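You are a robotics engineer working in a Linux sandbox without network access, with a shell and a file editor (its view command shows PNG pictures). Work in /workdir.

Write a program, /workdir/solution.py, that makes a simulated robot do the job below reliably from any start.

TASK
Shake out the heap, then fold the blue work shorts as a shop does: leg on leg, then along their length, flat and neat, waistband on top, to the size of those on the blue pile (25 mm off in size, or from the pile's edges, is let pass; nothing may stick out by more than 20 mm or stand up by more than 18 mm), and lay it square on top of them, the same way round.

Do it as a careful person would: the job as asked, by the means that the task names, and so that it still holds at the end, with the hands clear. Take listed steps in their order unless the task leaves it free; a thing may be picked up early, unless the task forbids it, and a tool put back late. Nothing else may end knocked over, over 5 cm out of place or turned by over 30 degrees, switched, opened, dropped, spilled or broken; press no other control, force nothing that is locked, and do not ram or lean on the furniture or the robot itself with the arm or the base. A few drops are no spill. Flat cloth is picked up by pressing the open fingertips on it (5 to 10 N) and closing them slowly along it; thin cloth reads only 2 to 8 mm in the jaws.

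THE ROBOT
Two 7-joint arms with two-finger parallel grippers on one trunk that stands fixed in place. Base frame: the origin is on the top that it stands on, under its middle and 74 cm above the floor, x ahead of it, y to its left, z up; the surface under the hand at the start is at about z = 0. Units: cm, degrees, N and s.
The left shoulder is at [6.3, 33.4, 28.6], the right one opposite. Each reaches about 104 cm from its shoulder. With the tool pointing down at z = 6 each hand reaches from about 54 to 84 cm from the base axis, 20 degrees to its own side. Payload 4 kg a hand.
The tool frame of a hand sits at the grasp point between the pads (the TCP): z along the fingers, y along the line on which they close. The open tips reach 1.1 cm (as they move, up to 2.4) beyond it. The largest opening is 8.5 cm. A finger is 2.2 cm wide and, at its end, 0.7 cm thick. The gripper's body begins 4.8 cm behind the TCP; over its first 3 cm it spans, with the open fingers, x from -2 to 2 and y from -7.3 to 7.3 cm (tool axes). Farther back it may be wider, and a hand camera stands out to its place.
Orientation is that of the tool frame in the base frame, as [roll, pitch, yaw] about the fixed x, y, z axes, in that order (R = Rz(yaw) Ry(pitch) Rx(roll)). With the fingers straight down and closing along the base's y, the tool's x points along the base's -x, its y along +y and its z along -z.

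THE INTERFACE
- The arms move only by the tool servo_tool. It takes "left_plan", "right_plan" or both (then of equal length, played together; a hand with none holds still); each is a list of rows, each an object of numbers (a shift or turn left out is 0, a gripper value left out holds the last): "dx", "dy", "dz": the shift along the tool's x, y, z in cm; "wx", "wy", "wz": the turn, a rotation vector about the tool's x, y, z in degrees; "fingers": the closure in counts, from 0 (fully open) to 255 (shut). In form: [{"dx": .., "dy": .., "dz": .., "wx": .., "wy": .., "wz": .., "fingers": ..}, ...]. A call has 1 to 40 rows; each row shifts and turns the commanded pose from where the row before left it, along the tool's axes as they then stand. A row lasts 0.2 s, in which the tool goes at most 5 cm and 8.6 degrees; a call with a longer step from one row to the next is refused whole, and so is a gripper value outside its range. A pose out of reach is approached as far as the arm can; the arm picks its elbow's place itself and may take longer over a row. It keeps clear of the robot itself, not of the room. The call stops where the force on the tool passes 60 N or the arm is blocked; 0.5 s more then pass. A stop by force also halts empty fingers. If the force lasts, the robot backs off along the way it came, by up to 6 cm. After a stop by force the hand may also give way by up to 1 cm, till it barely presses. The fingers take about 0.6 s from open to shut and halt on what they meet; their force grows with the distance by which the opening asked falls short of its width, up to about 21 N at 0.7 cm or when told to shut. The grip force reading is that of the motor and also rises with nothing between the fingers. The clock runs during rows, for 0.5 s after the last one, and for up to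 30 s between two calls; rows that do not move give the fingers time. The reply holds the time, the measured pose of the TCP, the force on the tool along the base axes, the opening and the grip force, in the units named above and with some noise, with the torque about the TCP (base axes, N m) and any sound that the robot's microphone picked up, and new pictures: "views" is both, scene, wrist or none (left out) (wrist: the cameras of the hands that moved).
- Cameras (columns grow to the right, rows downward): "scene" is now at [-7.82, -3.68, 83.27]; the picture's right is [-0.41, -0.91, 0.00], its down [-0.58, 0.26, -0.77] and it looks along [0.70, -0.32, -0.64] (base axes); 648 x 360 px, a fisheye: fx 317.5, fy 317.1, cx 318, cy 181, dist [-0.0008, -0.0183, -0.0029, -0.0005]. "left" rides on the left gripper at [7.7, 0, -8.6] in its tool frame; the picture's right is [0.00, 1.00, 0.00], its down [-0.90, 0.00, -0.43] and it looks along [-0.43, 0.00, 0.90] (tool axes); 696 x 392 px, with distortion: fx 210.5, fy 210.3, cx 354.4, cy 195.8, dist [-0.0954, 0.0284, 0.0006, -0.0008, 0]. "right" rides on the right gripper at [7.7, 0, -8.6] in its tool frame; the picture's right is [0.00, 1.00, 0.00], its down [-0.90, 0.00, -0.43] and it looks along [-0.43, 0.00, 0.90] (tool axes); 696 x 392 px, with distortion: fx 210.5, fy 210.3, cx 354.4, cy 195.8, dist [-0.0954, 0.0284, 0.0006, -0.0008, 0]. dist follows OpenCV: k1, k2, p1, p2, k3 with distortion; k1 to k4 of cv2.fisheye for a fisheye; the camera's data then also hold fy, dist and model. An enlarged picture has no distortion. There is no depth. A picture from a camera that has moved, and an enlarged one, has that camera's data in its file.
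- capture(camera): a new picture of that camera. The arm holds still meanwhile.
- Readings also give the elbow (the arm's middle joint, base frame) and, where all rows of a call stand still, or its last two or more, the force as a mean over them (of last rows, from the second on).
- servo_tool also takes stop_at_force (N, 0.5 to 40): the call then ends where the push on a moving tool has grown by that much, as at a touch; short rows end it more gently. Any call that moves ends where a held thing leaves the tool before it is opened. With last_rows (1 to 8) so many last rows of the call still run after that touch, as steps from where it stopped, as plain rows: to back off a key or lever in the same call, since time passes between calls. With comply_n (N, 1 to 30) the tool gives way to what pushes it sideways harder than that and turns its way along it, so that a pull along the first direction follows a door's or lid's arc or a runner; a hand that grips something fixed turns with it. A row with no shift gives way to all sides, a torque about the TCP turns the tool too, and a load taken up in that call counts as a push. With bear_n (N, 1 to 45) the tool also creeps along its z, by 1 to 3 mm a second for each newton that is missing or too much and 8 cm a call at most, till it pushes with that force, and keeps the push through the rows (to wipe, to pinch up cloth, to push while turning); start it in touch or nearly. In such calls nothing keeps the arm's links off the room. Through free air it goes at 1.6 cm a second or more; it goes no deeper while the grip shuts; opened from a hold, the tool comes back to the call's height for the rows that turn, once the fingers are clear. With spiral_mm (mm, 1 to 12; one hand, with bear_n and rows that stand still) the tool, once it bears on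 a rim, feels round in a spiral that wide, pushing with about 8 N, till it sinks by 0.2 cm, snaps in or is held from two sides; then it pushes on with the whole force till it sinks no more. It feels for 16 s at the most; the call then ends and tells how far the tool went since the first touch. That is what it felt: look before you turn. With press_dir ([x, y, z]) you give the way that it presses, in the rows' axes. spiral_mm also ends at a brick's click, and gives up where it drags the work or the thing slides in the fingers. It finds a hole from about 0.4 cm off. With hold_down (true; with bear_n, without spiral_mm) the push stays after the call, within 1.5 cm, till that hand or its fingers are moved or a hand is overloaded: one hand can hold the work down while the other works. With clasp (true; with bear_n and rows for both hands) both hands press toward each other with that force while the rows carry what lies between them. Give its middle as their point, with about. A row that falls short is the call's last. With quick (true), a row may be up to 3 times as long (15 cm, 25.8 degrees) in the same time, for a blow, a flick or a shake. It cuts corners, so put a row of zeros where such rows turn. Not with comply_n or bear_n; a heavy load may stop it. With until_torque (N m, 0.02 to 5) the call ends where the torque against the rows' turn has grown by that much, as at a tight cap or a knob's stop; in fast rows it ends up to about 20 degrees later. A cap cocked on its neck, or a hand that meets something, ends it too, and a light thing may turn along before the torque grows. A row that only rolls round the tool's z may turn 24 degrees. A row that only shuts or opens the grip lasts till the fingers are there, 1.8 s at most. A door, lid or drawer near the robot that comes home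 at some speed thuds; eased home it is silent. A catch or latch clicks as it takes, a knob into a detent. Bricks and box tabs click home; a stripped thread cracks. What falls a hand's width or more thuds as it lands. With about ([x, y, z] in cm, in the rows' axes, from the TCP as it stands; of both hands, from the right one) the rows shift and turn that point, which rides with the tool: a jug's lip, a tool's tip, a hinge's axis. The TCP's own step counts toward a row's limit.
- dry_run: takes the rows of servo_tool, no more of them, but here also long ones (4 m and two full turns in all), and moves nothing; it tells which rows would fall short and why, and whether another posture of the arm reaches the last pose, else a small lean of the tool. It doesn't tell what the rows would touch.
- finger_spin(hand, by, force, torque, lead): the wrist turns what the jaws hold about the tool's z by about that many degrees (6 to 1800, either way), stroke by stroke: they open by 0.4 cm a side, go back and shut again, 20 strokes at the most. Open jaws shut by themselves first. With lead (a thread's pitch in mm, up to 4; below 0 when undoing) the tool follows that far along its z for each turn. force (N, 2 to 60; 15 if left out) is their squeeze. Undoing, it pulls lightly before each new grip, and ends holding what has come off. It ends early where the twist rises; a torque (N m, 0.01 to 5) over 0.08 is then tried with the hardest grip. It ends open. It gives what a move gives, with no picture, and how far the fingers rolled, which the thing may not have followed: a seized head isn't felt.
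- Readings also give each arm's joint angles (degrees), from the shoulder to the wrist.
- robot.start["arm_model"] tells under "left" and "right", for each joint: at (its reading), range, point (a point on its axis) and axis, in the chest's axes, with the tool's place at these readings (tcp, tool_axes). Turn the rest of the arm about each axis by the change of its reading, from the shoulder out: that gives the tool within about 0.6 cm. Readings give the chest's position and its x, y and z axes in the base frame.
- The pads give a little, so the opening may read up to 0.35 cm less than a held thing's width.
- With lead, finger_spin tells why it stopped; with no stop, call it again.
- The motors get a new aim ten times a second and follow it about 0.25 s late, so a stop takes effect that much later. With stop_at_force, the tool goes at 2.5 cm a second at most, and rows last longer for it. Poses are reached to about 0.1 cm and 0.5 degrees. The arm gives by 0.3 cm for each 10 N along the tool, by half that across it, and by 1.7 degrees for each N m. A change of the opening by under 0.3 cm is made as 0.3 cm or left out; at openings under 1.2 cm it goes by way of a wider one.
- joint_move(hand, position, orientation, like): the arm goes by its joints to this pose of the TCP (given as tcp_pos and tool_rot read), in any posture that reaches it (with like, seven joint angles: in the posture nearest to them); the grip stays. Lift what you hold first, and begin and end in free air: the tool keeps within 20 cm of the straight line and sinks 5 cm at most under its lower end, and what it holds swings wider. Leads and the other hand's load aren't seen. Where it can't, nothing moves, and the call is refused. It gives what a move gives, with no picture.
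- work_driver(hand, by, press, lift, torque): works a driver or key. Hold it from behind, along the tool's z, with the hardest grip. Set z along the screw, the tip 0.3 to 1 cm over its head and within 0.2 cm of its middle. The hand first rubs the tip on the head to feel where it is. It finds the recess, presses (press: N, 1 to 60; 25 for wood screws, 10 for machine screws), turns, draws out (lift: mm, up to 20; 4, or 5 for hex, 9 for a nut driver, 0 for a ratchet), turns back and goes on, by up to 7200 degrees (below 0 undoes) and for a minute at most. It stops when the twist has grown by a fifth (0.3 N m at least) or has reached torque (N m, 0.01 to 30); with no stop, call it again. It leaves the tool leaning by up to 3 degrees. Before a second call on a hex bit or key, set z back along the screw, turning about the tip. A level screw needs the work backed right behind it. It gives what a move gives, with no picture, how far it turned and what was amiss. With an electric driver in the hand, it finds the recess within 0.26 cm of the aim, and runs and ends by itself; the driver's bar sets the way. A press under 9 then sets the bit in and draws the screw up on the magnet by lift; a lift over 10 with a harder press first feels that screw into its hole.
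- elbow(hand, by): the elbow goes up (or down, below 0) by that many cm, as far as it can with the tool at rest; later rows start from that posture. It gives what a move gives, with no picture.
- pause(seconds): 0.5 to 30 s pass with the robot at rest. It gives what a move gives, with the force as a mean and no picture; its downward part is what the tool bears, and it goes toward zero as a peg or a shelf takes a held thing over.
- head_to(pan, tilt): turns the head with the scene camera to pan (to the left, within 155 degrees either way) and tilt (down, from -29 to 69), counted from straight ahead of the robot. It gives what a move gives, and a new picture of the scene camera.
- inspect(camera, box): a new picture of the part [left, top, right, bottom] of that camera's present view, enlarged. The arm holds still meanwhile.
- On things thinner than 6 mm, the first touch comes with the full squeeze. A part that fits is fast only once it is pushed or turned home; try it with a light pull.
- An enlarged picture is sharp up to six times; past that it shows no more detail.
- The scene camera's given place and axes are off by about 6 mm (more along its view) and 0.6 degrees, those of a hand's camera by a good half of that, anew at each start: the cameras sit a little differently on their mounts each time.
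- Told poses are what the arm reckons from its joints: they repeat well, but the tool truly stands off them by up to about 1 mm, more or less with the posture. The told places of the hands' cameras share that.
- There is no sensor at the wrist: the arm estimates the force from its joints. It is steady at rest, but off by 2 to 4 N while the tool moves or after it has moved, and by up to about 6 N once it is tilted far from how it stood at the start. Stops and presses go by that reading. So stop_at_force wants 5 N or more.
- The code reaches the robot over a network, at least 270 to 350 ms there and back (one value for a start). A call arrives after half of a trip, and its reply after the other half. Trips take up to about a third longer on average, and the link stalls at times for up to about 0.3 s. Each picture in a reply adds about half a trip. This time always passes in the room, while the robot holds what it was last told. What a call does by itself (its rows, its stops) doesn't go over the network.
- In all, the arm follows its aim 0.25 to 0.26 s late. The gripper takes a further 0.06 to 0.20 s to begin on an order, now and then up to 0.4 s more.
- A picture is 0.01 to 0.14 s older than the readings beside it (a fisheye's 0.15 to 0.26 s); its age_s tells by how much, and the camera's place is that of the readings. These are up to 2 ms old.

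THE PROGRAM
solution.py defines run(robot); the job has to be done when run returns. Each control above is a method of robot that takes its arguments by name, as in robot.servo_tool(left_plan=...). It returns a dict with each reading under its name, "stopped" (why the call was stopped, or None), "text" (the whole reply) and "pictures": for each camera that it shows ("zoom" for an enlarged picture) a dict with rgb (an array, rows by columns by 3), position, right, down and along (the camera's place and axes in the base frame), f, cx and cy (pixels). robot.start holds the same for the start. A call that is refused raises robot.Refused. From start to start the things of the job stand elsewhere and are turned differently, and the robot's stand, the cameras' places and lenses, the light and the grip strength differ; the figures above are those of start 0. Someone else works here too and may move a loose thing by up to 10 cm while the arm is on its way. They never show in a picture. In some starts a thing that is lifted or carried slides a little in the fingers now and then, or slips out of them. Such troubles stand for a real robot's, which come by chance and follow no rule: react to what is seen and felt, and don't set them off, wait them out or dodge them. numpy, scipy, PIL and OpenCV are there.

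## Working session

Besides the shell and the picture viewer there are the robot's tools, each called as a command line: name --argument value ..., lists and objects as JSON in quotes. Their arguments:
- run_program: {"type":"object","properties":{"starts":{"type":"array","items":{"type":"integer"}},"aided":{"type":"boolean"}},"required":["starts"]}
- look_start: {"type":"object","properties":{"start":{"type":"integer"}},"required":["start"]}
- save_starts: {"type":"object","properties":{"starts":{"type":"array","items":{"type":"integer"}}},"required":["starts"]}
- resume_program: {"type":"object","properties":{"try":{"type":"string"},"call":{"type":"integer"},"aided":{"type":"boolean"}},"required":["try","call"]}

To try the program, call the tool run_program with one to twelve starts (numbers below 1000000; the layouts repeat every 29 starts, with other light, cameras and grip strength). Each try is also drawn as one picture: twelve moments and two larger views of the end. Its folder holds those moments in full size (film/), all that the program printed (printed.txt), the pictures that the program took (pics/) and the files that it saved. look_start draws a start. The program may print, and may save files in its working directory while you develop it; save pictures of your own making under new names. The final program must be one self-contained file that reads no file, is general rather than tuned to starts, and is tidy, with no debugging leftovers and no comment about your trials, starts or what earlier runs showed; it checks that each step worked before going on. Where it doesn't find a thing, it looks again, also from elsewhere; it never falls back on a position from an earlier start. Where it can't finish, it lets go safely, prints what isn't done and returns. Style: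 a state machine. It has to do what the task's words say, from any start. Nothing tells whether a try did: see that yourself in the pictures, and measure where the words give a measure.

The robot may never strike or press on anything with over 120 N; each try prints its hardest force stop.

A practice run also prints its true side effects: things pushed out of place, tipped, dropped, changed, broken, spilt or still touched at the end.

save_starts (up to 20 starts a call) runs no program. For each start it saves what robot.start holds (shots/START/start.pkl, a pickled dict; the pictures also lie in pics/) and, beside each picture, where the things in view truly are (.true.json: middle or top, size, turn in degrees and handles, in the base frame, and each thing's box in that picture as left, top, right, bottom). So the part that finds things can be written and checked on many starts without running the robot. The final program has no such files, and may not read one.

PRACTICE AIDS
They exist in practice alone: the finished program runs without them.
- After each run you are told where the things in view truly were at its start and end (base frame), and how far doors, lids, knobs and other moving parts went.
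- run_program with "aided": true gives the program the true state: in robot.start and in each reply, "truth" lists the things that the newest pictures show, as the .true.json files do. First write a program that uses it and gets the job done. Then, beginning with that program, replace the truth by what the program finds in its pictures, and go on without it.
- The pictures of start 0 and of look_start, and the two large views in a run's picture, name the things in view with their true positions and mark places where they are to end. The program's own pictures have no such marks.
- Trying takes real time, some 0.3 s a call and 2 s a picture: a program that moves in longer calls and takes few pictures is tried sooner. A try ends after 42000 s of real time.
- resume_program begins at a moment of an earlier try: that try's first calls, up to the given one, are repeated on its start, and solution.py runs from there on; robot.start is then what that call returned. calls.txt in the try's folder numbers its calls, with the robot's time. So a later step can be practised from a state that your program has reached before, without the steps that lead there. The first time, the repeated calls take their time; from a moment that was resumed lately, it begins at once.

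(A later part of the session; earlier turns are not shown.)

```bash
cd /workdir; for s in 1 2 3 4 6 7; do echo "=========== $s"; cut -c1-230 runs/013_start$s/log.txt; done
```

```text
=========== 1
VAR {'swaps': 0, 'press': 1, 'look': 1, 'case': 1, 'open': 5, 'force': 7, 'wipe': 0}
== look_round
calib 4 [ 0.07  0.18  0.44  0.22  0.13 -0.12]
pile (np.float64(0.07211075089809867), array([50.30729716, 20.23643459]), np.float64(104.08063665936999))
== take_heap
show heap t 27.5 cpu 35 | l [34.1, 50.0, 33.0, 0.0, -0.1, -0.2] F[-1, -2, -1] w8.53 | r [34.1, -50.0, 33.0, 0.3, -0.1, -0.0] F[1, -2, 1] w8.53
   T [[47.2, -13.1, 0.1], [48.0, -24.2, 0.1], [45.5, -25.6, 2.6], [43.0, -12.3, 0.5]] neck [49.8, -25.9, 4.5] top 9.5 open 0.2 box [[58.3, -8.8], [43.2, -4.5], [41.3, -29.0], [56.7, -33.4]]
pinch t 37.4 cpu 178 | l [34.1, 50.0, 33.0, 0.0, -0.1, -0.2] F[-1, -2, -1] w8.53 | r [52.2, -22.3, 2.1, 13.0, 0.1, 0.3] F[0, -1, 9] w1.56
== take_hem
spot [ 47. -12.] -75 0.0
hang L 49.0 t 46.5 cpu 429 | l [33.9, 50.0, 33.0, -0.0, -0.2, 0.3] F[0, -2, -1] w8.53 | r [47.0, -11.9, 78.5, 26.6, 51.6, 25.5] F[3, -1, 0] w1.33
show tail t 50.9 cpu 518 | l [33.9, 50.0, 33.0, -0.0, -0.1, 0.3] F[-1, -2, -1] w8.53 | r [56.2, -44.7, 22.0, 27.4, 0.3, 0.4] F[1, -1, -1] w1.33
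   T [[54.4, -16.4, 0.3], [50.4, -46.1, -0.9], [51.6, -50.5, 22.2], [46.6, -52.2, 10.7]] neck [54.1, -48.3, 26.3] top 27.2 open 0.25 box [[63.0, -22.3], [53.3, -14.7], [45.7, -51.7], [61.8, -51.0]]
pinch t 61.3 cpu 723 | l [55.7, -17.3, 0.4, -88.6, 0.4, -1.3] F[-1, -1, 7] w0.95 | r [56.2, -44.6, 22.0, 27.4, 0.3, 0.3] F[1, -1, -2] w1.33
== take_waist
spot [ 41. -18.] 75 0.0
hang L 58.7 t 71.7 cpu 877 | l [41.1, -17.8, 79.1, -55.6, 38.4, -56.1] F[0, -2, -1] w0.85 | r [34.0, -50.0, 33.2, 0.2, -0.1, -0.1] F[2, -1, 1] w8.53
show tail t 75.7 cpu 936 | l [49.7, 14.7, 31.6, -55.4, 0.0, -0.4] F[0, -2, -1] w0.85 | r [34.0, -50.0, 33.2, 0.2, -0.1, -0.1] F[1, -1, 1] w8.53
   T [[49.1, 15.5, 32.0], [42.0, -16.4, 0.1], [39.5, -28.1, 0.1], [44.0, 6.1, 4.1]] neck [41.6, -10.9, 0.7] top 34.5 open 0.22 box [[51.5, 14.5], [48.3, 17.2], [39.1, -28.5], [51.0, -23.3]]
pinch t 88.2 cpu 1149 | l [49.6, 14.7, 31.6, -55.5, 0.0, -0.4] F[-1, -2, -1] w0.85 | r [41.5, -26.6, 0.1, 52.0, 0.1, 0.0] F[3, -2, 8] w0.65
== take_seam
spot [32. -5.] -15 3.5
taut 57.4 t 93.8 cpu 1252 | l [50.3, 32.1, 54.2, -15.7, 15.9, -1.8] F[-2, -6, 0] w0.88 | r [35.3, -23.3, 53.8, -14.3, 13.5, 5.6] F[3, 2, -1] w0.71
SETBACK the shorts aren't in sight
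setback t 108.7 cpu 1462 | l [34.0, 50.0, 32.9, -0.0, 0.3, -0.1] F[-1, -2, 0] w4.05 | r [33.9, -50.0, 32.6, -0.3, 0.1, -0.0] F[1, -1, 1] w4.01
== take_heap
SETBACK the shorts aren't in sight
setback t 112.6 cpu 1466 | l [34.1, 50.0, 33.0, 0.0, 0.0, -0.0] F[0, -1, -2] w8.53 | r [34.0, -50.0, 33.1, 0.2, 0.1, 0.0] F[0, -1, 0] w8.47
=========== 2
VAR {'swaps': 1, 'press': 1, 'look': 1, 'case': 1, 'open': 5, 'force': 7, 'wipe': 1}
== look_round
calib 4 [-0.29  0.56 -0.19  0.12  0.22  0.04]
pile (np.float64(0.07769885117951417), array([57.32605198, 23.04936794]), np.float64(101.86992843627428))
== take_heap
show heap t 28.2 cpu 34 | l [34.0, 50.0, 33.0, 0.1, -0.2, -0.1] F[0, 0, 1] w8.48 | r [34.0, -50.0, 33.0, -0.1, 0.2, 0.1] F[-1, 1, -2] w8.53
   T [[54.3, -16.6, 0.1], [58.9, -26.7, 0.1], [57.1, -28.9, 2.6], [50.1, -17.3, 0.5]] neck [61.2, -27.7, 4.5] top 9.5 open 0.19 box [[70.3, -32.4], [63.2, -8.8], [47.5, -10.0], [54.4, -33.6]]
pinch t 38.8 cpu 177 | l [33.9, 50.0, 33.0, 0.1, -0.1, -0.1] F[-1, 0, 0] w8.48 | r [57.0, -28.4, 0.8, 5.2, 0.3, 0.2] F[-1, 0, 5] w0.89
== take_hem
spot [ 47. -12.] -75 0.0
hang L 45.3 t 46.3 cpu 337 | l [34.1, 50.0, 33.0, 0.1, -0.1, -0.1] F[-1, 0, 0] w8.48 | r [47.5, -11.6, 78.5, 27.1, 51.0, 25.9] F[0, 0, -4] w0.76
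show tail t 51.3 cpu 444 | l [34.1, 50.0, 33.0, 0.1, -0.1, -0.1] F[-1, 0, 0] w8.48 | r [56.1, -44.6, 18.4, 27.1, 0.5, 0.3] F[-2, -1, -3] w0.76
   T [[46.1, -9.8, 0.1], [59.6, -45.5, 14.0], [56.1, -44.9, 21.0], [53.7, -47.1, 5.8]] neck [57.8, -43.1, 22.1] top 22.2 open 0.31 box [[64.4, -51.3], [57.5, -10.7], [40.3, -12.9], [53.3, -47.3]]
pinch t 60.2 cpu 584 | l [47.2, -9.7, 0.4, -84.1, 0.4, -0.3] F[-1, -1, 8] w0.65 | r [56.1, -44.6, 18.4, 27.1, 0.5, 0.3] F[-1, 0, -3] w0.76
== take_waist
spot [ 41. -18.] 75 0.0
hang L 61.8 t 71.8 cpu 766 | l [41.0, -18.0, 79.0, -55.4, 38.5, -55.8] F[-3, 0, -3] w0.59 | r [34.1, -50.1, 33.0, 0.4, 0.1, 0.1] F[0, -2, -1] w8.48
show tail t 75.3 cpu 816 | l [49.9, 14.7, 34.8, -55.4, 0.1, -0.4] F[-1, -1, 1] w0.59 | r [34.1, -50.1, 33.1, 0.4, 0.1, 0.1] F[1, -1, -1] w8.48
   T [[49.7, 15.3, 35.2], [38.2, -18.0, 0.1], [48.6, -22.5, 0.6], [40.4, -1.2, 1.6]] neck [43.7, -15.3, 5.1] top 37.3 open 0.22 box [[50.1, 19.3], [43.6, 19.5], [37.3, -19.5], [49.6, -22.0]]
pinch t 84.5 cpu 943 | l [49.9, 14.7, 34.8, -55.4, 0.2, -0.3] F[-1, -2, 1] w0.59 | r [40.3, -18.1, 0.2, 64.1, 0.4, -0.3] F[2, 0, 7] w0.43
== take_seam
spot [28.  5.] 0 0.1
taut 58.2 t 91.2 cpu 1072 | l [36.3, 46.0, 54.1, -0.7, 14.4, 3.8] F[-1, -7, -2] w0.49 | r [36.2, -12.2, 53.7, 0.4, 10.6, 10.2] F[0, 4, -3] w0.43
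show seam t 104.1 cpu 1296 | l [34.0, 49.9, 33.0, -0.1, -0.1, 0.2] F[0, -1, -1] w3.97 | r [34.1, -50.0, 33.1, -0.1, -0.3, 0.1] F[0, 0, -1] w4.05
   T [[66.8, 42.6, 0.6], [72.7, -15.1, 1.3], [36.6, -1.9, 0.4], [39.4, 33.0, 0.8]] neck [36.8, 16.7, 0.1] top 6.6 open 0.61 box [[75.6, -16.0], [70.3, 43.0], [39.3, 33.3], [36.6, -1.9]]
pinch t 114.3 cpu 1416 | l [39.6, 4.0, 0.3, 32.0, 0.5, -0.4] F[1, 0, 6] w0.51 | r [72.7, -13.2, 0.4, 75.7, 0.6, 0.2] F[0, 1, 8] w0.76
== spread
spot [31.  2.] 0 0.0
taut 38.7 t 121.5 cpu 1529 | l [41.1, 14.6, 62.7, -0.5, 23.9, -15.8] F[-1, -5, -1] w0.51 | r [41.6, -24.1, 62.5, 0.5, 25.5, 10.4] F[-2, 4, -2] w0.65
SETBACK a corner isn't where it should be
setback t 130.0 cpu 1654 | l [76.8, 14.6, 12.0, -0.2, 8.7, -2.6] F[0, -5, -1] w0.51 | r [77.1, -23.8, 12.2, -0.1, 6.0, 1.1] F[0, 4, 0] w0.65
== take_heap
show heap t 136.8 cpu 1707 | l [34.2, 49.8, 33.1, -0.2, -0.2, 0.1] F[0, 0, 1] w8.53 | r [34.1, -49.9, 33.0, -0.2, -0.1, 0.1] F[0, 0, -1] w8.48
   T [[39.1, -5.2, 2.2], [75.0, -24.6, 13.8], [71.6, 13.5, 9.8], [58.8, 7.6, 8.3]] neck [74.1, 9.0, 7.2] top 15.3 open 0.43 box [[80.0, 15.1], [55.9, 16.6], [37.6, -6.1], [79.8, -24.6]]
pinch t 151.7 cpu 1889 | l [34.2, 49.9, 33.1, -0.2, -0.2, 0.1] F[-1, 1, 1] w8.53 | r [62.8, -0.1, 0.4, 30.0, 0.3, 0.4] F[0, 1, 4] w0.65
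== take_hem
spot [ 47. -12.] -75 0.0
SHORT right [ 47.  -12.   79.   27.1  51.6  26.4] [ 47.4 -11.4  78.7  27.4  50.8  26. ] [21.0, 2.0, -7.9, 31.8, 1.6, 89.2, -0.5]
hang L 40.5 t 160.7 cpu 2007 | l [33.8, 50.0, 33.0, 0.3, 0.2, 0.0] F[-1, 0, -2] w8.53 | r [47.4, -11.5, 78.7, 27.4, 51.2, 26.2] F[-1, -1, -3] w0.35
show tail t 165.0 cpu 2074 | l [33.8, 50.0, 33.1, 0.3, 0.2, 0.0] F[-2, 0, -2] w8.53 | r [55.7, -44.9, 13.5, 26.8, 0.2, 0.2] F[-2, 1, 0] w0.35
   T [[47.9, -37.4, 0.3], [52.8, -21.1, 0.1], [58.6, -12.9, 0.6], [43.3, -31.0, 0.4]] neck [53.1, -19.6, 4.6] top 15.1 open 0.23 box [[58.6, -12.9], [47.1, -15.7], [43.8, -43.0], [55.0, -51.1]]
pinch t 175.5 cpu 2182 | l [54.5, -16.8, 0.7, -72.0, -0.0, -0.5] F[-1, 0, 8] w1.16 | r [55.7, -44.9, 13.5, 26.8, 0.2, 0.1] F[-1, 0, -2] w0.35
SHORT left [ 54.5 -16.8  22.  -72.    4.9  -5.5] [ 54.3 -16.7  21.2 -72.    4.5  -4.6] [41.2, 55.3, -17.7, 33.2, 15.1, 86.2, 21.2]
== take_waist
spot [ 41. -18.] 75 0.0
hang L 40.2 t 187.1 cpu 2312 | l [40.9, -17.8, 79.0, -55.6, 38.4, -56.3] F[-5, -2, -2] w1.08 | r [34.0, -50.0, 33.0, 0.2, 0.1, -0.3] F[-1, -2, 1] w8.53
show tail t 191.7 cpu 2396 | l [49.8, 14.8, 13.3, -55.4, 0.4, -0.4] F[-1, -1, -1] w1.08 | r [34.0, -50.0, 33.0, 0.2, 0.1, -0.3] F[-2, -1, 1] w8.53
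   T [[44.2, -27.0, 0.1], [49.8, 5.1, 1.5], [48.5, 18.0, 10.5], [43.5, 7.1, 1.8]] neck [49.4, 12.8, 16.4] top 17.0 open 0.25 box [[49.6, -28.6], [55.9, 13.1], [48.5, 18.0], [41.3, -29.5]]
pinch t 204.3 cpu 2621 | l [49.8, 14.8, 13.3, -55.4, 0.2, -0.2] F[-1, 0, -2] w1.08 | r [45.4, -28.1, 0.2, 59.1, 0.1, 0.3] F[-1, 1, 8] w0.81
== take_seam
spot [28.  5.] 0 0.1
taut 48.4 t 209.4 cpu 2726 | l [36.0, 41.2, 54.0, -0.8, 14.3, 3.1] F[-1, -4, -1] w1.05 | r [35.9, -7.2, 53.7, 0.6, 10.9, 10.1] F[-2, 3, -2] w0.76
SETBACK the hands hold the wrong places, 48 cm apart
setback t 209.4 cpu 2726 | l [36.0, 41.2, 54.0, -0.8, 14.3, 3.1] F[-1, -4, -1] w1.05 | r [35.9, -7.2, 53.7, 0.6, 10.9, 10.1] F[-2, 3, -2] w0.76
=========== 3
VAR {'swaps': 0, 'press': 0, 'look': 1, 'case': 2, 'open': 5, 'force': 7, 'wipe': 0}
== look_round
calib 4 [-0.21  0.16  0.27 -0.05 -0.05  0.27]
pile (np.float64(0.08346279993095115), array([61.63533696, 25.27805634]), np.float64(92.31648139111553))
== take_heap
show heap t 25.3 cpu 31 | l [34.0, 49.9, 33.2, 0.1, -0.0, 0.3] F[-1, -1, 1] w8.47 | r [34.0, -50.1, 33.0, -0.0, 0.3, -0.1] F[1, -1, 0] w8.51
   T [[55.7, -15.4, 0.1], [61.0, -25.2, 0.1], [59.3, -27.5, 2.6], [51.5, -16.5, 0.5]] neck [63.4, -26.1, 4.5] top 9.5 open 0.2 box [[72.7, -30.1], [64.0, -7.0], [48.4, -9.3], [56.9, -32.3]]
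pinch t 35.4 cpu 187 | l [34.0, 49.9, 33.2, 0.1, -0.1, 0.3] F[-1, -1, 0] w8.51 | r [58.9, -18.3, 1.4, 15.5, 0.1, 0.0] F[0, -3, 6] w0.78
== take_hem
spot [ 47. -12.] -75 0.0
hang L 49.0 t 42.9 cpu 359 | l [34.0, 50.0, 33.1, 0.1, -0.1, -0.2] F[-2, 0, 0] w8.51 | r [47.4, -12.0, 78.7, 27.1, 51.1, 26.3] F[0, 0, -5] w0.67
show tail t 47.8 cpu 463 | l [33.9, 50.0, 33.0, 0.1, -0.1, -0.2] F[-2, 0, 1] w8.51 | r [55.9, -44.7, 22.1, 26.9, 0.2, 0.3] F[-1, -1, -2] w0.67
   T [[45.9, -25.1, 0.8], [56.9, -20.2, 0.1], [55.6, -47.1, 15.1], [53.4, -49.7, 16.4]] neck [58.1, -47.1, 18.6] top 26.1 open 0.27 box [[68.2, -37.9], [58.7, -16.8], [41.0, -35.9], [45.7, -49.1]]
pinch t 57.2 cpu 634 | l [57.4, -20.5, 0.3, -87.6, 0.7, -9.5] F[-1, 1, 7] w0.85 | r [55.9, -44.7, 22.1, 26.9, 0.1, 0.3] F[0, -1, -2] w0.67
== take_waist
spot [ 41. -18.] 75 0.0
hang L 60.9 t 67.9 cpu 819 | l [40.9, -17.8, 79.0, -55.5, 38.6, -56.0] F[-1, 0, 0] w0.81 | r [34.0, -50.0, 33.0, 0.1, 0.0, -0.2] F[1, -1, 0] w8.51
show tail t 71.8 cpu 866 | l [49.7, 14.6, 33.9, -55.4, -0.0, -0.5] F[1, 2, -1] w0.78 | r [34.0, -50.0, 33.0, 0.1, 0.0, -0.3] F[2, 0, -1] w8.51
   T [[34.0, -13.1, 1.3], [50.2, 13.9, 33.6], [47.7, 7.8, 0.4], [44.0, -20.3, 1.1]] neck [57.4, -7.4, 0.8] top 37.1 open 0.28 box [[59.4, 7.6], [47.6, 17.5], [32.6, -5.2], [44.0, -20.3]]
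pinch t 80.4 cpu 1018 | l [49.7, 14.6, 33.9, -55.4, -0.1, -0.4] F[1, 2, -1] w0.78 | r [44.6, -17.5, 0.2, 91.2, 0.3, 0.2] F[0, -1, 8] w0.48
== take_seam
spot [28.  5.] 0 0.1
taut 56.2 t 87.7 cpu 1153 | l [36.2, 45.1, 54.0, -0.7, 14.3, 3.2] F[-2, -5, -1] w0.81 | r [36.1, -11.2, 53.6, -0.1, 11.2, 9.8] F[1, 2, -2] w0.52
show seam t 100.4 cpu 1364 | l [34.0, 49.9, 33.1, -0.0, -0.1, 0.2] F[-1, 0, 1] w4.0 | r [34.3, -50.0, 33.1, 0.3, -0.1, -0.1] F[-1, -1, -1] w4.0
   T [[34.7, 7.4, 1.3], [70.1, 42.4, 3.7], [47.8, 10.0, 2.5], [71.3, -15.3, 1.5]] neck [61.4, -3.1, 0.1] top 6.2 open 0.53 box [[72.6, -14.3], [71.9, 46.6], [57.2, 35.2], [39.0, 1.2]]
pinch t 110.5 cpu 1477 | l [38.2, 4.7, 0.2, 40.5, 0.3, -0.3] F[3, 0, 7] w0.37 | r [70.6, -11.0, 0.7, 68.4, 0.3, 0.3] F[-2, 0, 8] w0.81
== spread
spot [31.  2.] 0 0.0
taut 37.2 t 117.0 cpu 1574 | l [41.1, 14.3, 62.6, -0.1, 24.0, -15.6] F[-1, -3, 1] w0.37 | r [41.3, -22.9, 62.7, 0.0, 25.8, 9.9] F[0, 3, -2] w0.7
SETBACK the corners lie 30 cm apart
setback t 125.4 cpu 1674 | l [77.0, 13.9, 12.0, 0.4, 8.8, -2.6] F[-2, -2, 0] w0.37 | r [76.9, -22.9, 12.0, 0.1, 6.0, 1.0] F[1, 0, -1] w0.7
== take_heap
show heap t 132.1 cpu 1706 | l [34.0, 49.9, 33.2, 0.4, -0.3, -0.1] F[-1, 1, -1] w8.51 | r [34.0, -50.1, 32.8, 0.1, 0.0, -0.0] F[-1, -1, -1] w8.51
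   T [[76.1, 15.4, 9.4], [33.2, -4.3, 1.7], [53.0, -20.5, 3.5], [73.3, -23.5, 12.7]] neck [70.1, -18.6, 5.9] top 14.4 open 0.51 box [[79.9, -22.9], [79.4, 16.9], [32.1, -4.1], [52.2, -28.2]]
pinch t 147.5 cpu 1868 | l [34.0, 49.9, 33.2, 0.4, -0.3, -0.1] F[-2, 0, -1] w8.51 | r [76.9, -1.2, 0.5, 24.2, 11.4, 5.2] F[1, 0, 5] w0.81
== take_hem
spot [ 47. -12.] -75 0.0
hang L 48.2 t 155.0 cpu 1972 | l [34.1, 50.0, 33.0, -0.1, 0.2, -0.2] F[-1, 0, 0] w8.51 | r [47.1, -11.8, 78.5, 26.9, 51.4, 25.9] F[-1, -1, -5] w0.7
show tail t 159.9 cpu 2030 | l [34.0, 50.0, 33.0, -0.1, 0.2, -0.2] F[-1, 0, 0] w8.51 | r [55.9, -44.7, 21.3, 27.3, 0.3, 0.0] F[-1, 0, -3] w0.67
   T [[57.2, -39.2, 2.9], [42.9, -18.8, 0.3], [48.1, -24.2, 0.2], [46.5, -44.0, -0.5]] neck [57.8, -31.8, 0.1] top 23.4 open 0.21 box [[63.9, -43.9], [45.7, -11.5], [40.3, -20.9], [50.1, -46.0]]
pinch t 174.9 cpu 2154 | l [46.1, -14.8, 0.0, -93.4, 0.1, -0.1] F[-1, 2, 7] w0.67 | r [55.9, -44.7, 21.2, 27.3, -0.1, 0.0] F[-1, -1, -1] w0.67
== take_waist
spot [ 41. -18.] 75 0.0
hang L 50.5 t 185.8 cpu 2252 | l [41.1, -18.1, 78.9, -55.7, 38.3, -55.8] F[-2, 0, 0] w0.63 | r [34.0, -49.9, 33.0, -0.1, 0.3, 0.1] F[1, -1, -1] w8.47
show tail t 190.0 cpu 2291 | l [49.8, 14.7, 23.4, -55.6, 0.1, -0.7] F[0, 1, -1] w0.59 | r [34.0, -49.9, 33.0, -0.1, 0.3, 0.1] F[0, -1, 0] w8.47
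   T [[32.9, -15.4, 1.3], [49.8, 12.2, 21.7], [43.2, 5.0, 0.2], [42.8, -29.3, 1.2]] neck [39.1, -12.9, 2.9] top 27.8 open 0.29 box [[53.9, 16.2], [48.3, 17.1], [32.9, -15.4], [49.5, -29.5]]
pinch t 202.4 cpu 2462 | l [49.9, 14.7, 23.4, -55.6, 0.0, -0.2] F[0, 0, -1] w0.59 | r [45.4, -27.4, 0.3, 53.5, -0.0, 0.0] F[0, -2, 7] w0.67
== take_seam
spot [28.  5.] 0 0.1
taut 53.5 t 208.6 cpu 2556 | l [36.1, 43.7, 53.9, -0.4, 14.5, 3.8] F[1, -2, -1] w0.59 | r [35.9, -9.7, 53.6, 0.2, 11.1, 10.1] F[0, 3, -2] w0.67
show seam t 222.1 cpu 2735 | l [33.9, 50.0, 32.9, 0.0, 0.1, 0.1] F[-1, 1, 1] w4.0 | r [34.1, -50.0, 32.9, -0.1, 0.0, 0.1] F[0, -1, -1] w4.07
   T [[32.4, 0.3, 1.3], [69.5, 37.2, 5.1], [50.4, 12.9, 5.2], [69.1, -15.2, 3.7]] neck [61.2, -1.8, 1.4] top 9.2 open 0.57 box [[74.9, 39.4], [62.6, 40.5], [33.0, -0.8], [72.2, -14.2]]
pinch t 233.0 cpu 2849 | l [36.7, -1.9, 0.3, 58.3, 0.5, -0.7] F[4, 0, 6] w0.37 | r [69.6, -12.7, 0.2, 77.5, -0.2, 0.7] F[-4, 1, 8] w0.7
== spread
spot [31.  2.] 0 0.0
taut 34.0 t 238.4 cpu 2925 | l [41.1, 12.4, 62.5, -0.8, 23.3, -15.8] F[-2, -3, 0] w0.37 | r [41.0, -21.6, 62.6, 0.5, 26.2, 10.4] F[0, 3, -3] w0.63
SETBACK a corner isn't where it should be
setback t 246.9 cpu 3002 | l [76.9, 12.1, 12.1, -0.2, 9.6, -2.9] F[-1, -3, 1] w0.37 | r [76.9, -21.6, 12.1, -0.1, 5.8, 0.8] F[0, 0, 0] w0.63
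=========== 4
VAR {'swaps': 1, 'press': 0, 'look': 1, 'case': 1, 'open': 7, 'force': 10, 'wipe': 0}
== look_round
calib 4 [ 0.05  0.3   0.07  0.01 -0.21  0.33]
pile (np.float64(0.06431571578578929), array([53.30799489, 17.3604416 ]), np.float64(91.03321557167129))
== take_heap
show heap t 27.3 cpu 38 | l [34.0, 49.9, 33.1, 0.2, 0.1, 0.2] F[1, 0, -2] w8.53 | r [34.1, -50.0, 33.0, -0.2, -0.1, -0.1] F[0, 0, 0] w8.53
   T [[61.6, -14.3, 0.1], [65.9, -24.6, 0.1], [64.1, -26.7, 2.6], [57.3, -15.0, 0.5]] neck [68.3, -25.6, 4.5] top 9.5 open 0.19 box [[77.2, -30.5], [70.7, -6.7], [54.9, -7.6], [61.3, -31.3]]
pinch t 37.9 cpu 184 | l [34.0, 49.9, 33.1, 0.2, 0.1, 0.2] F[1, 0, -2] w8.53 | r [65.9, -22.2, 1.4, 10.0, 0.5, 0.4] F[-2, 0, 7] w0.95
== take_hem
spot [ 47. -12.] -75 0.0
hang L 42.1 t 46.2 cpu 385 | l [34.0, 50.0, 33.1, -0.3, 0.0, 0.2] F[0, 1, -2] w8.53 | r [47.3, -11.9, 78.7, 27.0, 51.1, 26.2] F[1, 2, -3] w0.88
show tail t 50.8 cpu 486 | l [34.0, 50.0, 33.1, -0.3, 0.0, 0.2] F[1, 1, -2] w8.53 | r [56.1, -44.8, 15.2, 27.3, 0.4, 0.2] F[0, 2, 0] w0.88
   T [[53.6, -12.3, 0.1], [52.6, -17.6, 0.1], [54.0, -46.3, 14.5], [49.6, -50.4, 3.9]] neck [56.3, -45.2, 17.6] top 21.0 open 0.25 box [[62.7, -41.6], [56.5, -7.9], [42.3, -16.4], [48.6, -50.2]]
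pinch t 61.8 cpu 714 | l [55.3, -10.9, 0.9, -79.0, 0.3, -0.7] F[0, 0, 10] w0.85 | r [56.1, -44.8, 15.2, 27.3, 0.4, 0.2] F[0, 1, 0] w0.88
SHORT left [ 55.3 -10.9  22.  -79.    1.1  -1.4] [ 55.2 -10.7  21.  -79.2   0.5  -0.6] [33.9, 56.1, -29.7, 34.3, 24.3, 92.3, 29.1]
== take_waist
spot [ 41. -18.] 75 0.0
hang L 38.6 t 73.0 cpu 921 | l [41.0, -18.2, 79.0, -55.6, 38.6, -56.1] F[1, -1, -2] w0.68 | r [34.0, -50.0, 33.0, -0.0, 0.3, -0.2] F[0, 1, -1] w8.53
show tail t 78.4 cpu 1027 | l [49.7, 15.0, 11.7, -55.6, 0.0, -0.2] F[1, 0, -3] w0.68 | r [34.0, -50.0, 32.9, 0.1, 0.3, -0.2] F[0, 1, -1] w8.53
   T [[47.9, 19.0, 6.8], [50.8, 11.7, 3.3], [48.7, -17.0, 1.2], [41.2, -14.2, 0.2]] neck [43.5, -24.8, 0.2] top 15.9 open 0.26 box [[55.2, -22.4], [49.8, 19.9], [47.4, 18.8], [43.7, -25.5]]
pinch t 92.3 cpu 1329 | l [49.7, 15.0, 11.8, -55.6, 0.0, -0.2] F[1, 1, -3] w0.68 | r [47.1, -24.1, 0.3, 75.1, 0.1, -0.1] F[-1, 1, 7] w0.72
== take_seam
spot [35. -7.] -10 1.7
taut 41.1 t 97.2 cpu 1426 | l [48.4, 23.4, 54.3, -10.8, 15.4, -3.7] F[-1, -5, -1] w0.72 | r [41.2, -17.1, 53.8, -9.9, 13.3, 6.4] F[2, 6, -3] w0.68
SETBACK the hands hold the wrong places, 41 cm apart
setback t 97.2 cpu 1426 | l [48.4, 23.4, 54.3, -10.8, 15.4, -3.7] F[-1, -5, -1] w0.72 | r [41.2, -17.1, 53.8, -9.9, 13.3, 6.4] F[2, 6, -3] w0.68
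== take_heap
show heap t 104.3 cpu 1479 | l [34.3, 50.3, 32.7, -0.3, -0.1, 0.2] F[1, 0, -1] w8.47 | r [34.2, -50.5, 32.8, -0.3, 0.4, -0.1] F[0, 0, 1] w8.53
   T [[47.9, 19.0, 6.8], [50.8, 11.7, 3.3], [48.7, -17.0, 1.2], [41.2, -14.2, 0.2]] neck [43.5, -24.8, 0.2] top 15.9 open 0.26 box [[55.2, -22.4], [49.8, 19.9], [47.4, 18.8], [43.7, -25.5]]
pinch t 116.2 cpu 1606 | l [34.3, 50.3, 32.7, -0.2, -0.1, 0.1] F[1, 1, -1] w8.47 | r [38.2, -3.6, 0.6, 42.2, 0.1, -0.1] F[-1, 0, 7] w0.85
== take_hem
spot [ 47. -12.] -75 0.0
hang L 52.0 t 124.3 cpu 1704 | l [33.9, 50.1, 32.9, 0.3, -0.1, 0.2] F[1, 2, -1] w8.47 | r [47.3, -12.3, 78.6, 27.0, 51.1, 26.3] F[-1, 3, -4] w0.8
show tail t 129.3 cpu 1756 | l [33.9, 50.1, 32.9, 0.3, -0.2, 0.1] F[1, 2, -1] w8.47 | r [56.0, -44.6, 25.0, 27.2, 0.5, 0.3] F[-1, -1, -2] w0.8
   T [[51.0, -19.7, 2.6], [48.0, -14.4, 0.1], [43.2, -44.9, 2.4], [52.8, -44.7, 23.1]] neck [49.8, -47.9, 18.6] top 27.8 open 0.26 box [[62.4, -41.6], [57.5, -14.1], [45.2, -13.6], [43.5, -45.3]]
pinch t 138.8 cpu 1899 | l [48.3, -15.0, 0.3, -74.3, 0.4, -0.6] F[2, 1, 7] w0.88 | r [56.0, -44.6, 25.0, 27.2, 0.5, 0.4] F[-1, -1, -1] w0.8
== take_waist
spot [ 41. -18.] 75 0.0
hang L 61.1 t 150.2 cpu 2052 | l [41.3, -17.9, 79.0, -55.2, 38.4, -55.8] F[1, 0, -4] w0.75 | r [33.9, -49.9, 33.0, 0.0, 0.0, 0.0] F[1, 0, 0] w8.53
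show tail t 154.3 cpu 2106 | l [49.8, 14.9, 34.1, -55.7, 0.0, -0.4] F[0, -1, -3] w0.75 | r [33.9, -49.9, 33.0, -0.0, 0.0, 0.0] F[1, 0, 0] w8.53
   T [[39.3, -26.5, 0.2], [49.3, 15.3, 33.8], [53.6, 4.5, 3.8], [47.9, -24.0, 0.4]] neck [55.3, -8.9, 0.2] top 36.6 open 0.25 box [[50.6, 17.0], [44.0, 15.9], [37.1, -27.3], [46.6, -28.5]]
pinch t 167.1 cpu 2214 | l [49.8, 14.7, 34.1, -55.8, 0.0, 0.1] F[0, -1, -3] w0.75 | r [41.4, -26.2, 0.4, 71.0, 0.1, 0.2] F[1, 0, 7] w0.6
== take_seam
spot [35. -7.] -10 1.7
taut 60.6 t 174.0 cpu 2284 | l [50.3, 33.4, 53.9, -10.5, 15.6, -1.9] F[1, -3, -4] w0.75 | r [39.7, -26.2, 53.7, -9.0, 13.9, 4.5] F[1, 5, -1] w0.53
show seam t 188.0 cpu 2445 | l [34.1, 50.2, 32.9, -0.3, 0.1, -0.4] F[-1, 1, 0] w4.05 | r [34.3, -50.2, 33.0, 0.4, -0.2, -0.0] F[-2, 0, 1] w4.0
   T [[72.0, -31.3, 2.3], [85.9, 23.6, -8.8], [48.7, 16.5, 3.4], [44.8, -13.4, 1.2]] neck [47.7, 0.5, 2.6] top 7.0 open 0.63 box [[86.0, 24.9], [48.7, 16.5], [44.7, -13.8], [74.7, -32.3]]
pinch t 203.1 cpu 2601 | l [48.1, -10.1, 0.3, 25.9, 0.3, -0.2] F[-1, 0, 7] w0.8 | r [74.0, -32.2, 0.3, 72.5, 0.3, 0.1] F[-1, 1, 6] w0.6
== spread
spot [29. -8.] 20 0.6
SHORT right [ 45.8 -24.8  63.   20.   28.4   5.9] [ 45.4 -24.8  62.4  20.3  28.    5.8] [11.3, 1.4, -0.3, 46.6, 0.0, 103.5, 8.8]
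taut 39.0 t 209.3 cpu 2722 | l [34.1, 7.6, 62.6, 20.0, 20.0, -20.2] F[3, -4, -4] w0.35 | r [47.2, -29.2, 62.4, 20.5, 28.0, 5.9] F[0, 4, 0] w0.53
SETBACK a corner isn't where it should be
setback t 218.2 cpu 2856 | l [67.8, 19.7, 12.1, 19.9, 0.1, -0.4] F[2, -1, 0] w0.35 | r [81.0, -16.5, 12.0, 19.9, 14.8, 3.2] F[-1, 3, 0] w0.53
=========== 6
VAR {'swaps': 0, 'press': 1, 'look': 0, 'case': 2, 'open': 7, 'force': 10, 'wipe': 0}
== look_round
calib 4 [ 0.14  0.22  0.29  0.06 -0.07 -0.52]
pile (np.float64(0.06722027972027972), array([54.96416651, 18.71478358]), np.float64(91.85090557701045))
== take_heap
show heap t 29.7 cpu 39 | l [34.2, 50.0, 32.9, 0.0, -0.1, -0.3] F[0, -3, -1] w8.53 | r [34.1, -50.0, 33.1, 0.0, -0.3, -0.1] F[0, 1, 0] w8.53
   T [[61.5, -17.3, 0.1], [66.4, -27.3, 0.1], [64.7, -29.6, 2.6], [57.3, -18.2, 0.5]] neck [68.8, -28.2, 4.5] top 9.5 open 0.19 box [[78.0, -32.5], [70.1, -9.2], [54.4, -11.0], [62.2, -34.3]]
pinch t 40.0 cpu 183 | l [34.2, 50.0, 32.9, 0.0, -0.1, -0.3] F[-1, -1, -1] w8.53 | r [69.7, -20.4, 2.6, 11.3, 0.6, 0.0] F[1, -2, 9] w1.24
== take_hem
spot [ 47. -12.] -75 0.0
hang L 40.2 t 49.1 cpu 418 | l [33.9, 50.0, 32.9, -0.0, -0.1, 0.2] F[2, -2, 1] w8.53 | r [47.2, -11.9, 78.6, 27.3, 51.1, 26.5] F[-2, -2, -2] w1.15
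show tail t 53.7 cpu 524 | l [33.9, 50.0, 32.9, -0.0, -0.1, 0.2] F[2, -1, 0] w8.53 | r [55.8, -44.7, 13.1, 27.0, 0.2, 0.1] F[2, 0, -1] w1.15
   T [[43.4, -14.6, 0.1], [44.1, -20.4, 0.1], [50.0, -49.0, 7.4], [48.6, -50.9, 0.8]] neck [55.8, -48.0, 9.8] top 17.2 open 0.32 box [[54.1, -52.1], [54.8, -15.6], [41.4, -13.0], [47.7, -51.7]]
pinch t 67.8 cpu 828 | l [44.7, -14.3, 0.6, -70.2, 0.6, -0.1] F[0, -1, 7] w0.65 | r [55.7, -44.8, 13.2, 27.0, 0.2, 0.0] F[1, 1, 0] w1.15
== take_waist
spot [ 41. -18.] 75 0.0
SETBACK a move was stopped: stopped in row 9 (left hand): the held thing left the tool; the commanded pose is now the measured one
setback t 74.2 cpu 933 | l [41.1, -17.8, 78.9, -55.4, 38.3, -56.0] F[2, -1, -2] w0.0 | r [34.2, -50.0, 32.9, 0.2, -0.2, -0.2] F[0, -1, 1] w8.53
== take_heap
show heap t 79.6 cpu 951 | l [33.9, 49.8, 32.8, -0.0, 0.2, -1.2] F[1, -2, 2] w8.53 | r [34.0, -50.0, 33.0, -0.0, 0.1, -0.1] F[1, 0, 2] w8.53
   T [[43.4, -14.6, 0.1], [44.1, -20.4, 0.1], [50.0, -49.0, 7.4], [48.6, -50.9, 0.8]] neck [55.8, -48.0, 9.8] top 17.2 open 0.32 box [[54.1, -52.1], [54.8, -15.6], [41.4, -13.0], [47.7, -51.7]]
pinch t 87.9 cpu 1076 | l [33.9, 49.8, 32.8, -0.2, 0.2, -0.4] F[1, -1, 1] w8.53 | r [37.2, -19.1, 1.9, 23.9, 0.0, 0.4] F[-2, 1, 8] w1.43
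== take_hem
spot [ 47. -12.] -75 0.0
hang L 49.0 t 95.8 cpu 1278 | l [34.1, 50.0, 33.0, 0.3, 0.1, 0.1] F[1, 0, -1] w8.53 | r [47.0, -11.8, 78.7, 27.0, 51.5, 25.9] F[-2, -1, -2] w1.27
SETBACK the shorts aren't in sight
setback t 100.9 cpu 1389 | l [34.1, 50.0, 33.0, 0.3, 0.1, 0.1] F[1, -1, -1] w8.53 | r [56.1, -44.6, 22.1, 27.3, 0.4, 0.1] F[0, 2, -1] w1.27
=========== 7
VAR {'swaps': 1, 'press': 1, 'look': 0, 'case': 1, 'open': 7, 'force': 7, 'wipe': 1}
== look_round
calib 4 [-0.14  0.17 -0.31  0.4  -0.38  0.3 ]
pile (np.float64(0.07107089519458842), array([56.08855851, 19.11801471]), np.float64(92.6120852438317))
== take_heap
show heap t 25.7 cpu 32 | l [34.0, 49.9, 33.0, 0.5, -0.1, 0.2] F[-1, -2, 0] w8.5 | r [34.2, -50.0, 33.0, 0.1, -0.2, 0.1] F[0, 0, 0] w8.5
   T [[65.7, -12.3, 0.1], [66.5, -23.4, 0.1], [64.0, -24.8, 2.6], [61.5, -11.5, 0.5]] neck [68.3, -25.2, 4.5] top 9.5 open 0.19 box [[76.8, -8.1], [61.6, -3.7], [59.9, -28.2], [75.2, -32.6]]
pinch t 37.4 cpu 190 | l [34.0, 49.9, 33.0, 0.5, -0.0, 0.2] F[-1, -2, 0] w8.5 | r [65.4, -26.4, 1.1, 6.4, 0.5, 0.4] F[0, 1, 5] w0.97
== take_hem
spot [ 47. -12.] -75 0.0
SHORT right [ 47.  -12.   79.   27.1  51.6  26.4] [ 47.4 -11.5  78.6  26.9  51.3  25.8] [7.5, 1.8, -22.8, 32.8, 3.3, 88.2, -1.2]
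hang L 45.8 t 46.5 cpu 401 | l [33.9, 50.0, 33.0, -0.5, -0.1, -0.3] F[0, -1, 0] w8.5 | r [47.3, -11.5, 78.6, 27.0, 51.2, 25.9] F[1, 1, -3] w0.82
show tail t 51.4 cpu 492 | l [33.9, 50.0, 33.0, -0.5, -0.1, -0.3] F[0, -1, 0] w8.5 | r [55.9, -44.8, 18.9, 27.3, 0.2, 0.1] F[0, 0, -2] w0.74
   T [[47.8, -9.7, 0.1], [59.2, -46.9, 11.4], [55.3, -44.8, 19.8], [50.4, -45.7, 4.7]] neck [58.7, -42.8, 20.3] top 21.5 open 0.31 box [[62.2, -52.8], [52.0, -7.3], [42.0, -10.6], [50.8, -47.1]]
pinch t 60.0 cpu 635 | l [48.2, -10.4, 0.4, -73.2, 0.3, -0.1] F[1, -2, 7] w0.7 | r [55.9, -44.8, 18.9, 27.2, 0.2, 0.1] F[1, 1, -2] w0.74
== take_waist
spot [ 41. -18.] 75 0.0
hang L 60.3 t 70.7 cpu 811 | l [40.8, -17.9, 79.0, -55.8, 38.5, -56.2] F[2, 2, -5] w0.62 | r [34.0, -49.9, 33.1, 0.0, -0.3, -0.1] F[1, 0, 0] w8.5
show tail t 75.2 cpu 868 | l [49.8, 14.7, 33.3, -55.7, 0.1, -0.3] F[0, -1, -1] w0.62 | r [34.0, -49.9, 33.1, 0.0, -0.3, -0.1] F[0, 0, 0] w8.5
   T [[49.5, 15.4, 33.1], [40.3, -17.3, 0.1], [36.3, -22.8, 0.4], [44.7, 7.1, 3.3]] neck [32.4, -4.0, 0.3] top 36.0 open 0.27 box [[54.1, -18.8], [51.9, 18.8], [47.5, 17.5], [36.3, -22.8]]
pinch t 83.4 cpu 1021 | l [49.9, 14.7, 33.3, -55.7, 0.1, -0.4] F[0, -1, -1] w0.62 | r [37.9, -20.2, 0.4, 62.0, 0.2, 0.4] F[-1, 0, 7] w0.74
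== take_seam
spot [35. -5.] -10 1.4
taut 57.1 t 89.8 cpu 1145 | l [50.0, 33.5, 54.1, -10.6, 15.5, -1.4] F[-1, -6, -3] w0.62 | r [39.8, -22.6, 53.8, -9.6, 13.8, 5.5] F[1, 5, -2] w0.74
show seam t 103.6 cpu 1370 | l [33.9, 50.0, 32.9, 0.3, 0.2, 0.2] F[0, -1, -1] w4.06 | r [33.9, -49.6, 32.9, -0.2, -0.1, -0.4] F[1, 0, 0] w4.02
   T [[84.1, 26.9, -1.0], [70.9, -26.7, 1.5], [73.8, -33.4, 4.4], [56.8, -2.5, 1.3]] neck [65.9, -17.9, 3.2] top 4.9 open 0.4 box [[86.7, 28.3], [83.6, 28.8], [63.8, -26.4], [73.8, -33.4]]
pinch t 113.6 cpu 1475 | l [60.8, -5.4, 0.4, 36.3, 0.7, -0.9] F[-1, -3, 7] w0.9 | r [76.6, -30.4, 0.9, 60.0, 0.4, 1.1] F[-4, 3, 8] w0.7
== spread
spot [29. -3.] 10 0.3
taut 29.3 t 118.2 cpu 1539 | l [37.8, 6.7, 62.8, 9.6, 21.5, -18.5] F[2, -4, -2] w0.86 | r [42.6, -22.3, 62.5, 10.6, 26.5, 8.2] F[0, 4, -2] w0.51
SETBACK the hands hold the wrong places, 29 cm apart
setback t 118.2 cpu 1539 | l [37.8, 6.7, 62.8, 9.6, 21.5, -18.5] F[2, -4, -2] w0.86 | r [42.6, -22.3, 62.5, 10.6, 26.5, 8.2] F[0, 4, -2] w0.51
== take_heap
show heap t 123.5 cpu 1574 | l [33.9, 50.0, 33.1, 0.1, -0.2, -0.1] F[1, -1, 1] w8.46 | r [34.1, -50.0, 33.1, -0.3, 0.2, -0.2] F[1, -1, 0] w8.5
   T [[84.1, 26.9, -1.0], [70.9, -26.7, 1.5], [73.8, -33.4, 4.4], [56.8, -2.5, 1.3]] neck [65.9, -17.9, 3.2] top 4.9 open 0.4 box [[86.7, 28.3], [83.6, 28.8], [63.8, -26.4], [73.8, -33.4]]
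pinch t 132.7 cpu 1665 | l [33.9, 50.0, 33.1, 0.1, -0.2, -0.1] F[1, -1, 1] w8.46 | r [42.8, -7.3, 1.2, 34.8, 0.2, 0.1] F[0, -1, 8] w1.01
== take_hem
spot [ 47. -12.] -75 0.0
hang L 38.7 t 141.5 cpu 1811 | l [33.9, 50.1, 33.0, 0.1, -0.2, -0.1] F[0, -2, 0] w8.46 | r [47.0, -12.1, 78.7, 27.3, 51.3, 26.6] F[1, 1, -3] w0.94
show tail t 145.9 cpu 1901 | l [34.0, 50.1, 33.0, 0.1, -0.2, -0.1] F[0, -2, 0] w8.46 | r [55.9, -45.0, 11.7, 26.7, 0.2, 0.2] F[0, 0, -1] w0.94
   T [[55.5, -20.6, 0.1], [37.3, -20.9, 1.3], [48.6, -46.1, -3.6], [49.8, -38.1, 10.5]] neck [61.7, -44.5, 1.8] top 15.8 open 0.25 box [[61.9, -44.4], [57.5, -19.2], [33.6, -24.3], [44.2, -45.7]]
pinch t 155.2 cpu 2050 | l [38.2, -24.3, 0.3, -73.7, 0.4, -0.4] F[0, -2, 7] w0.43 | r [55.9, -44.9, 11.7, 26.8, 0.2, 0.0] F[1, 1, -2] w0.94
== take_waist
spot [ 41. -18.] 75 0.0
hang L 52.1 t 165.1 cpu 2157 | l [41.0, -17.9, 78.9, -55.6, 38.4, -56.0] F[2, 0, -4] w0.43 | r [34.0, -50.1, 33.1, 0.2, 0.0, -0.1] F[1, 0, 0] w8.5
show tail t 169.8 cpu 2195 | l [49.9, 14.6, 25.1, -55.7, 0.3, -0.4] F[0, -2, -1] w0.43 | r [34.0, -50.1, 33.1, 0.2, 0.0, -0.1] F[1, 0, 0] w8.5
   T [[47.8, -22.4, 0.1], [47.6, 16.8, 28.4], [39.8, -3.4, 1.3], [43.6, -29.6, 0.2]] neck [38.5, -20.8, 0.3] top 28.6 open 0.26 box [[50.5, -30.6], [51.7, 15.9], [48.2, 17.6], [40.2, -29.5]]
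pinch t 178.1 cpu 2269 | l [49.9, 14.5, 25.1, -55.7, 0.3, -0.4] F[-1, -2, -1] w0.43 | r [47.6, -31.3, 0.1, 81.2, 0.1, 0.5] F[-1, 1, 6] w0.47
== take_seam
spot [35. -5.] -10 1.4
taut 56.9 t 184.2 cpu 2343 | l [50.0, 33.5, 54.0, -10.7, 15.7, -1.3] F[-2, -5, -3] w0.43 | r [40.0, -22.5, 53.6, -9.6, 13.8, 5.3] F[2, 5, -2] w0.43
show seam t 198.5 cpu 2515 | l [34.0, 49.9, 32.9, 0.0, 0.2, -0.0] F[-2, -1, -1] w4.06 | r [34.1, -50.3, 32.9, -0.0, -0.1, 0.1] F[0, 0, 0] w4.02
   T [[47.9, -10.3, 0.2], [86.1, 27.0, -6.8], [60.8, -6.7, 5.9], [73.0, -30.0, 1.7]] neck [60.7, -16.0, 3.4] top 6.3 open 0.49 box [[87.3, 26.5], [83.4, 25.7], [46.8, -12.6], [74.8, -31.4]]
pinch t 213.7 cpu 2710 | l [49.7, -12.7, 0.4, 45.5, -0.1, -0.4] F[-1, 0, 7] w0.59 | r [77.1, -29.4, 0.6, 69.3, 1.9, 3.7] F[2, 1, 7] w0.47
== spread
spot [29. -3.] 10 0.3
taut 38.2 t 220.6 cpu 2803 | l [36.4, 10.9, 62.6, 9.5, 22.3, -18.5] F[1, -3, -3] w0.62 | r [43.7, -26.6, 62.6, 9.9, 26.3, 8.2] F[0, 4, -1] w0.47
SETBACK the corners lie 27 cm apart
setback t 229.0 cpu 2906 | l [72.2, 17.4, 12.2, 10.1, 0.0, -0.0] F[-1, -4, 0] w0.62 | r [79.0, -20.1, 12.4, 10.2, 10.2, 1.6] F[1, 3, 0] w0.47
```

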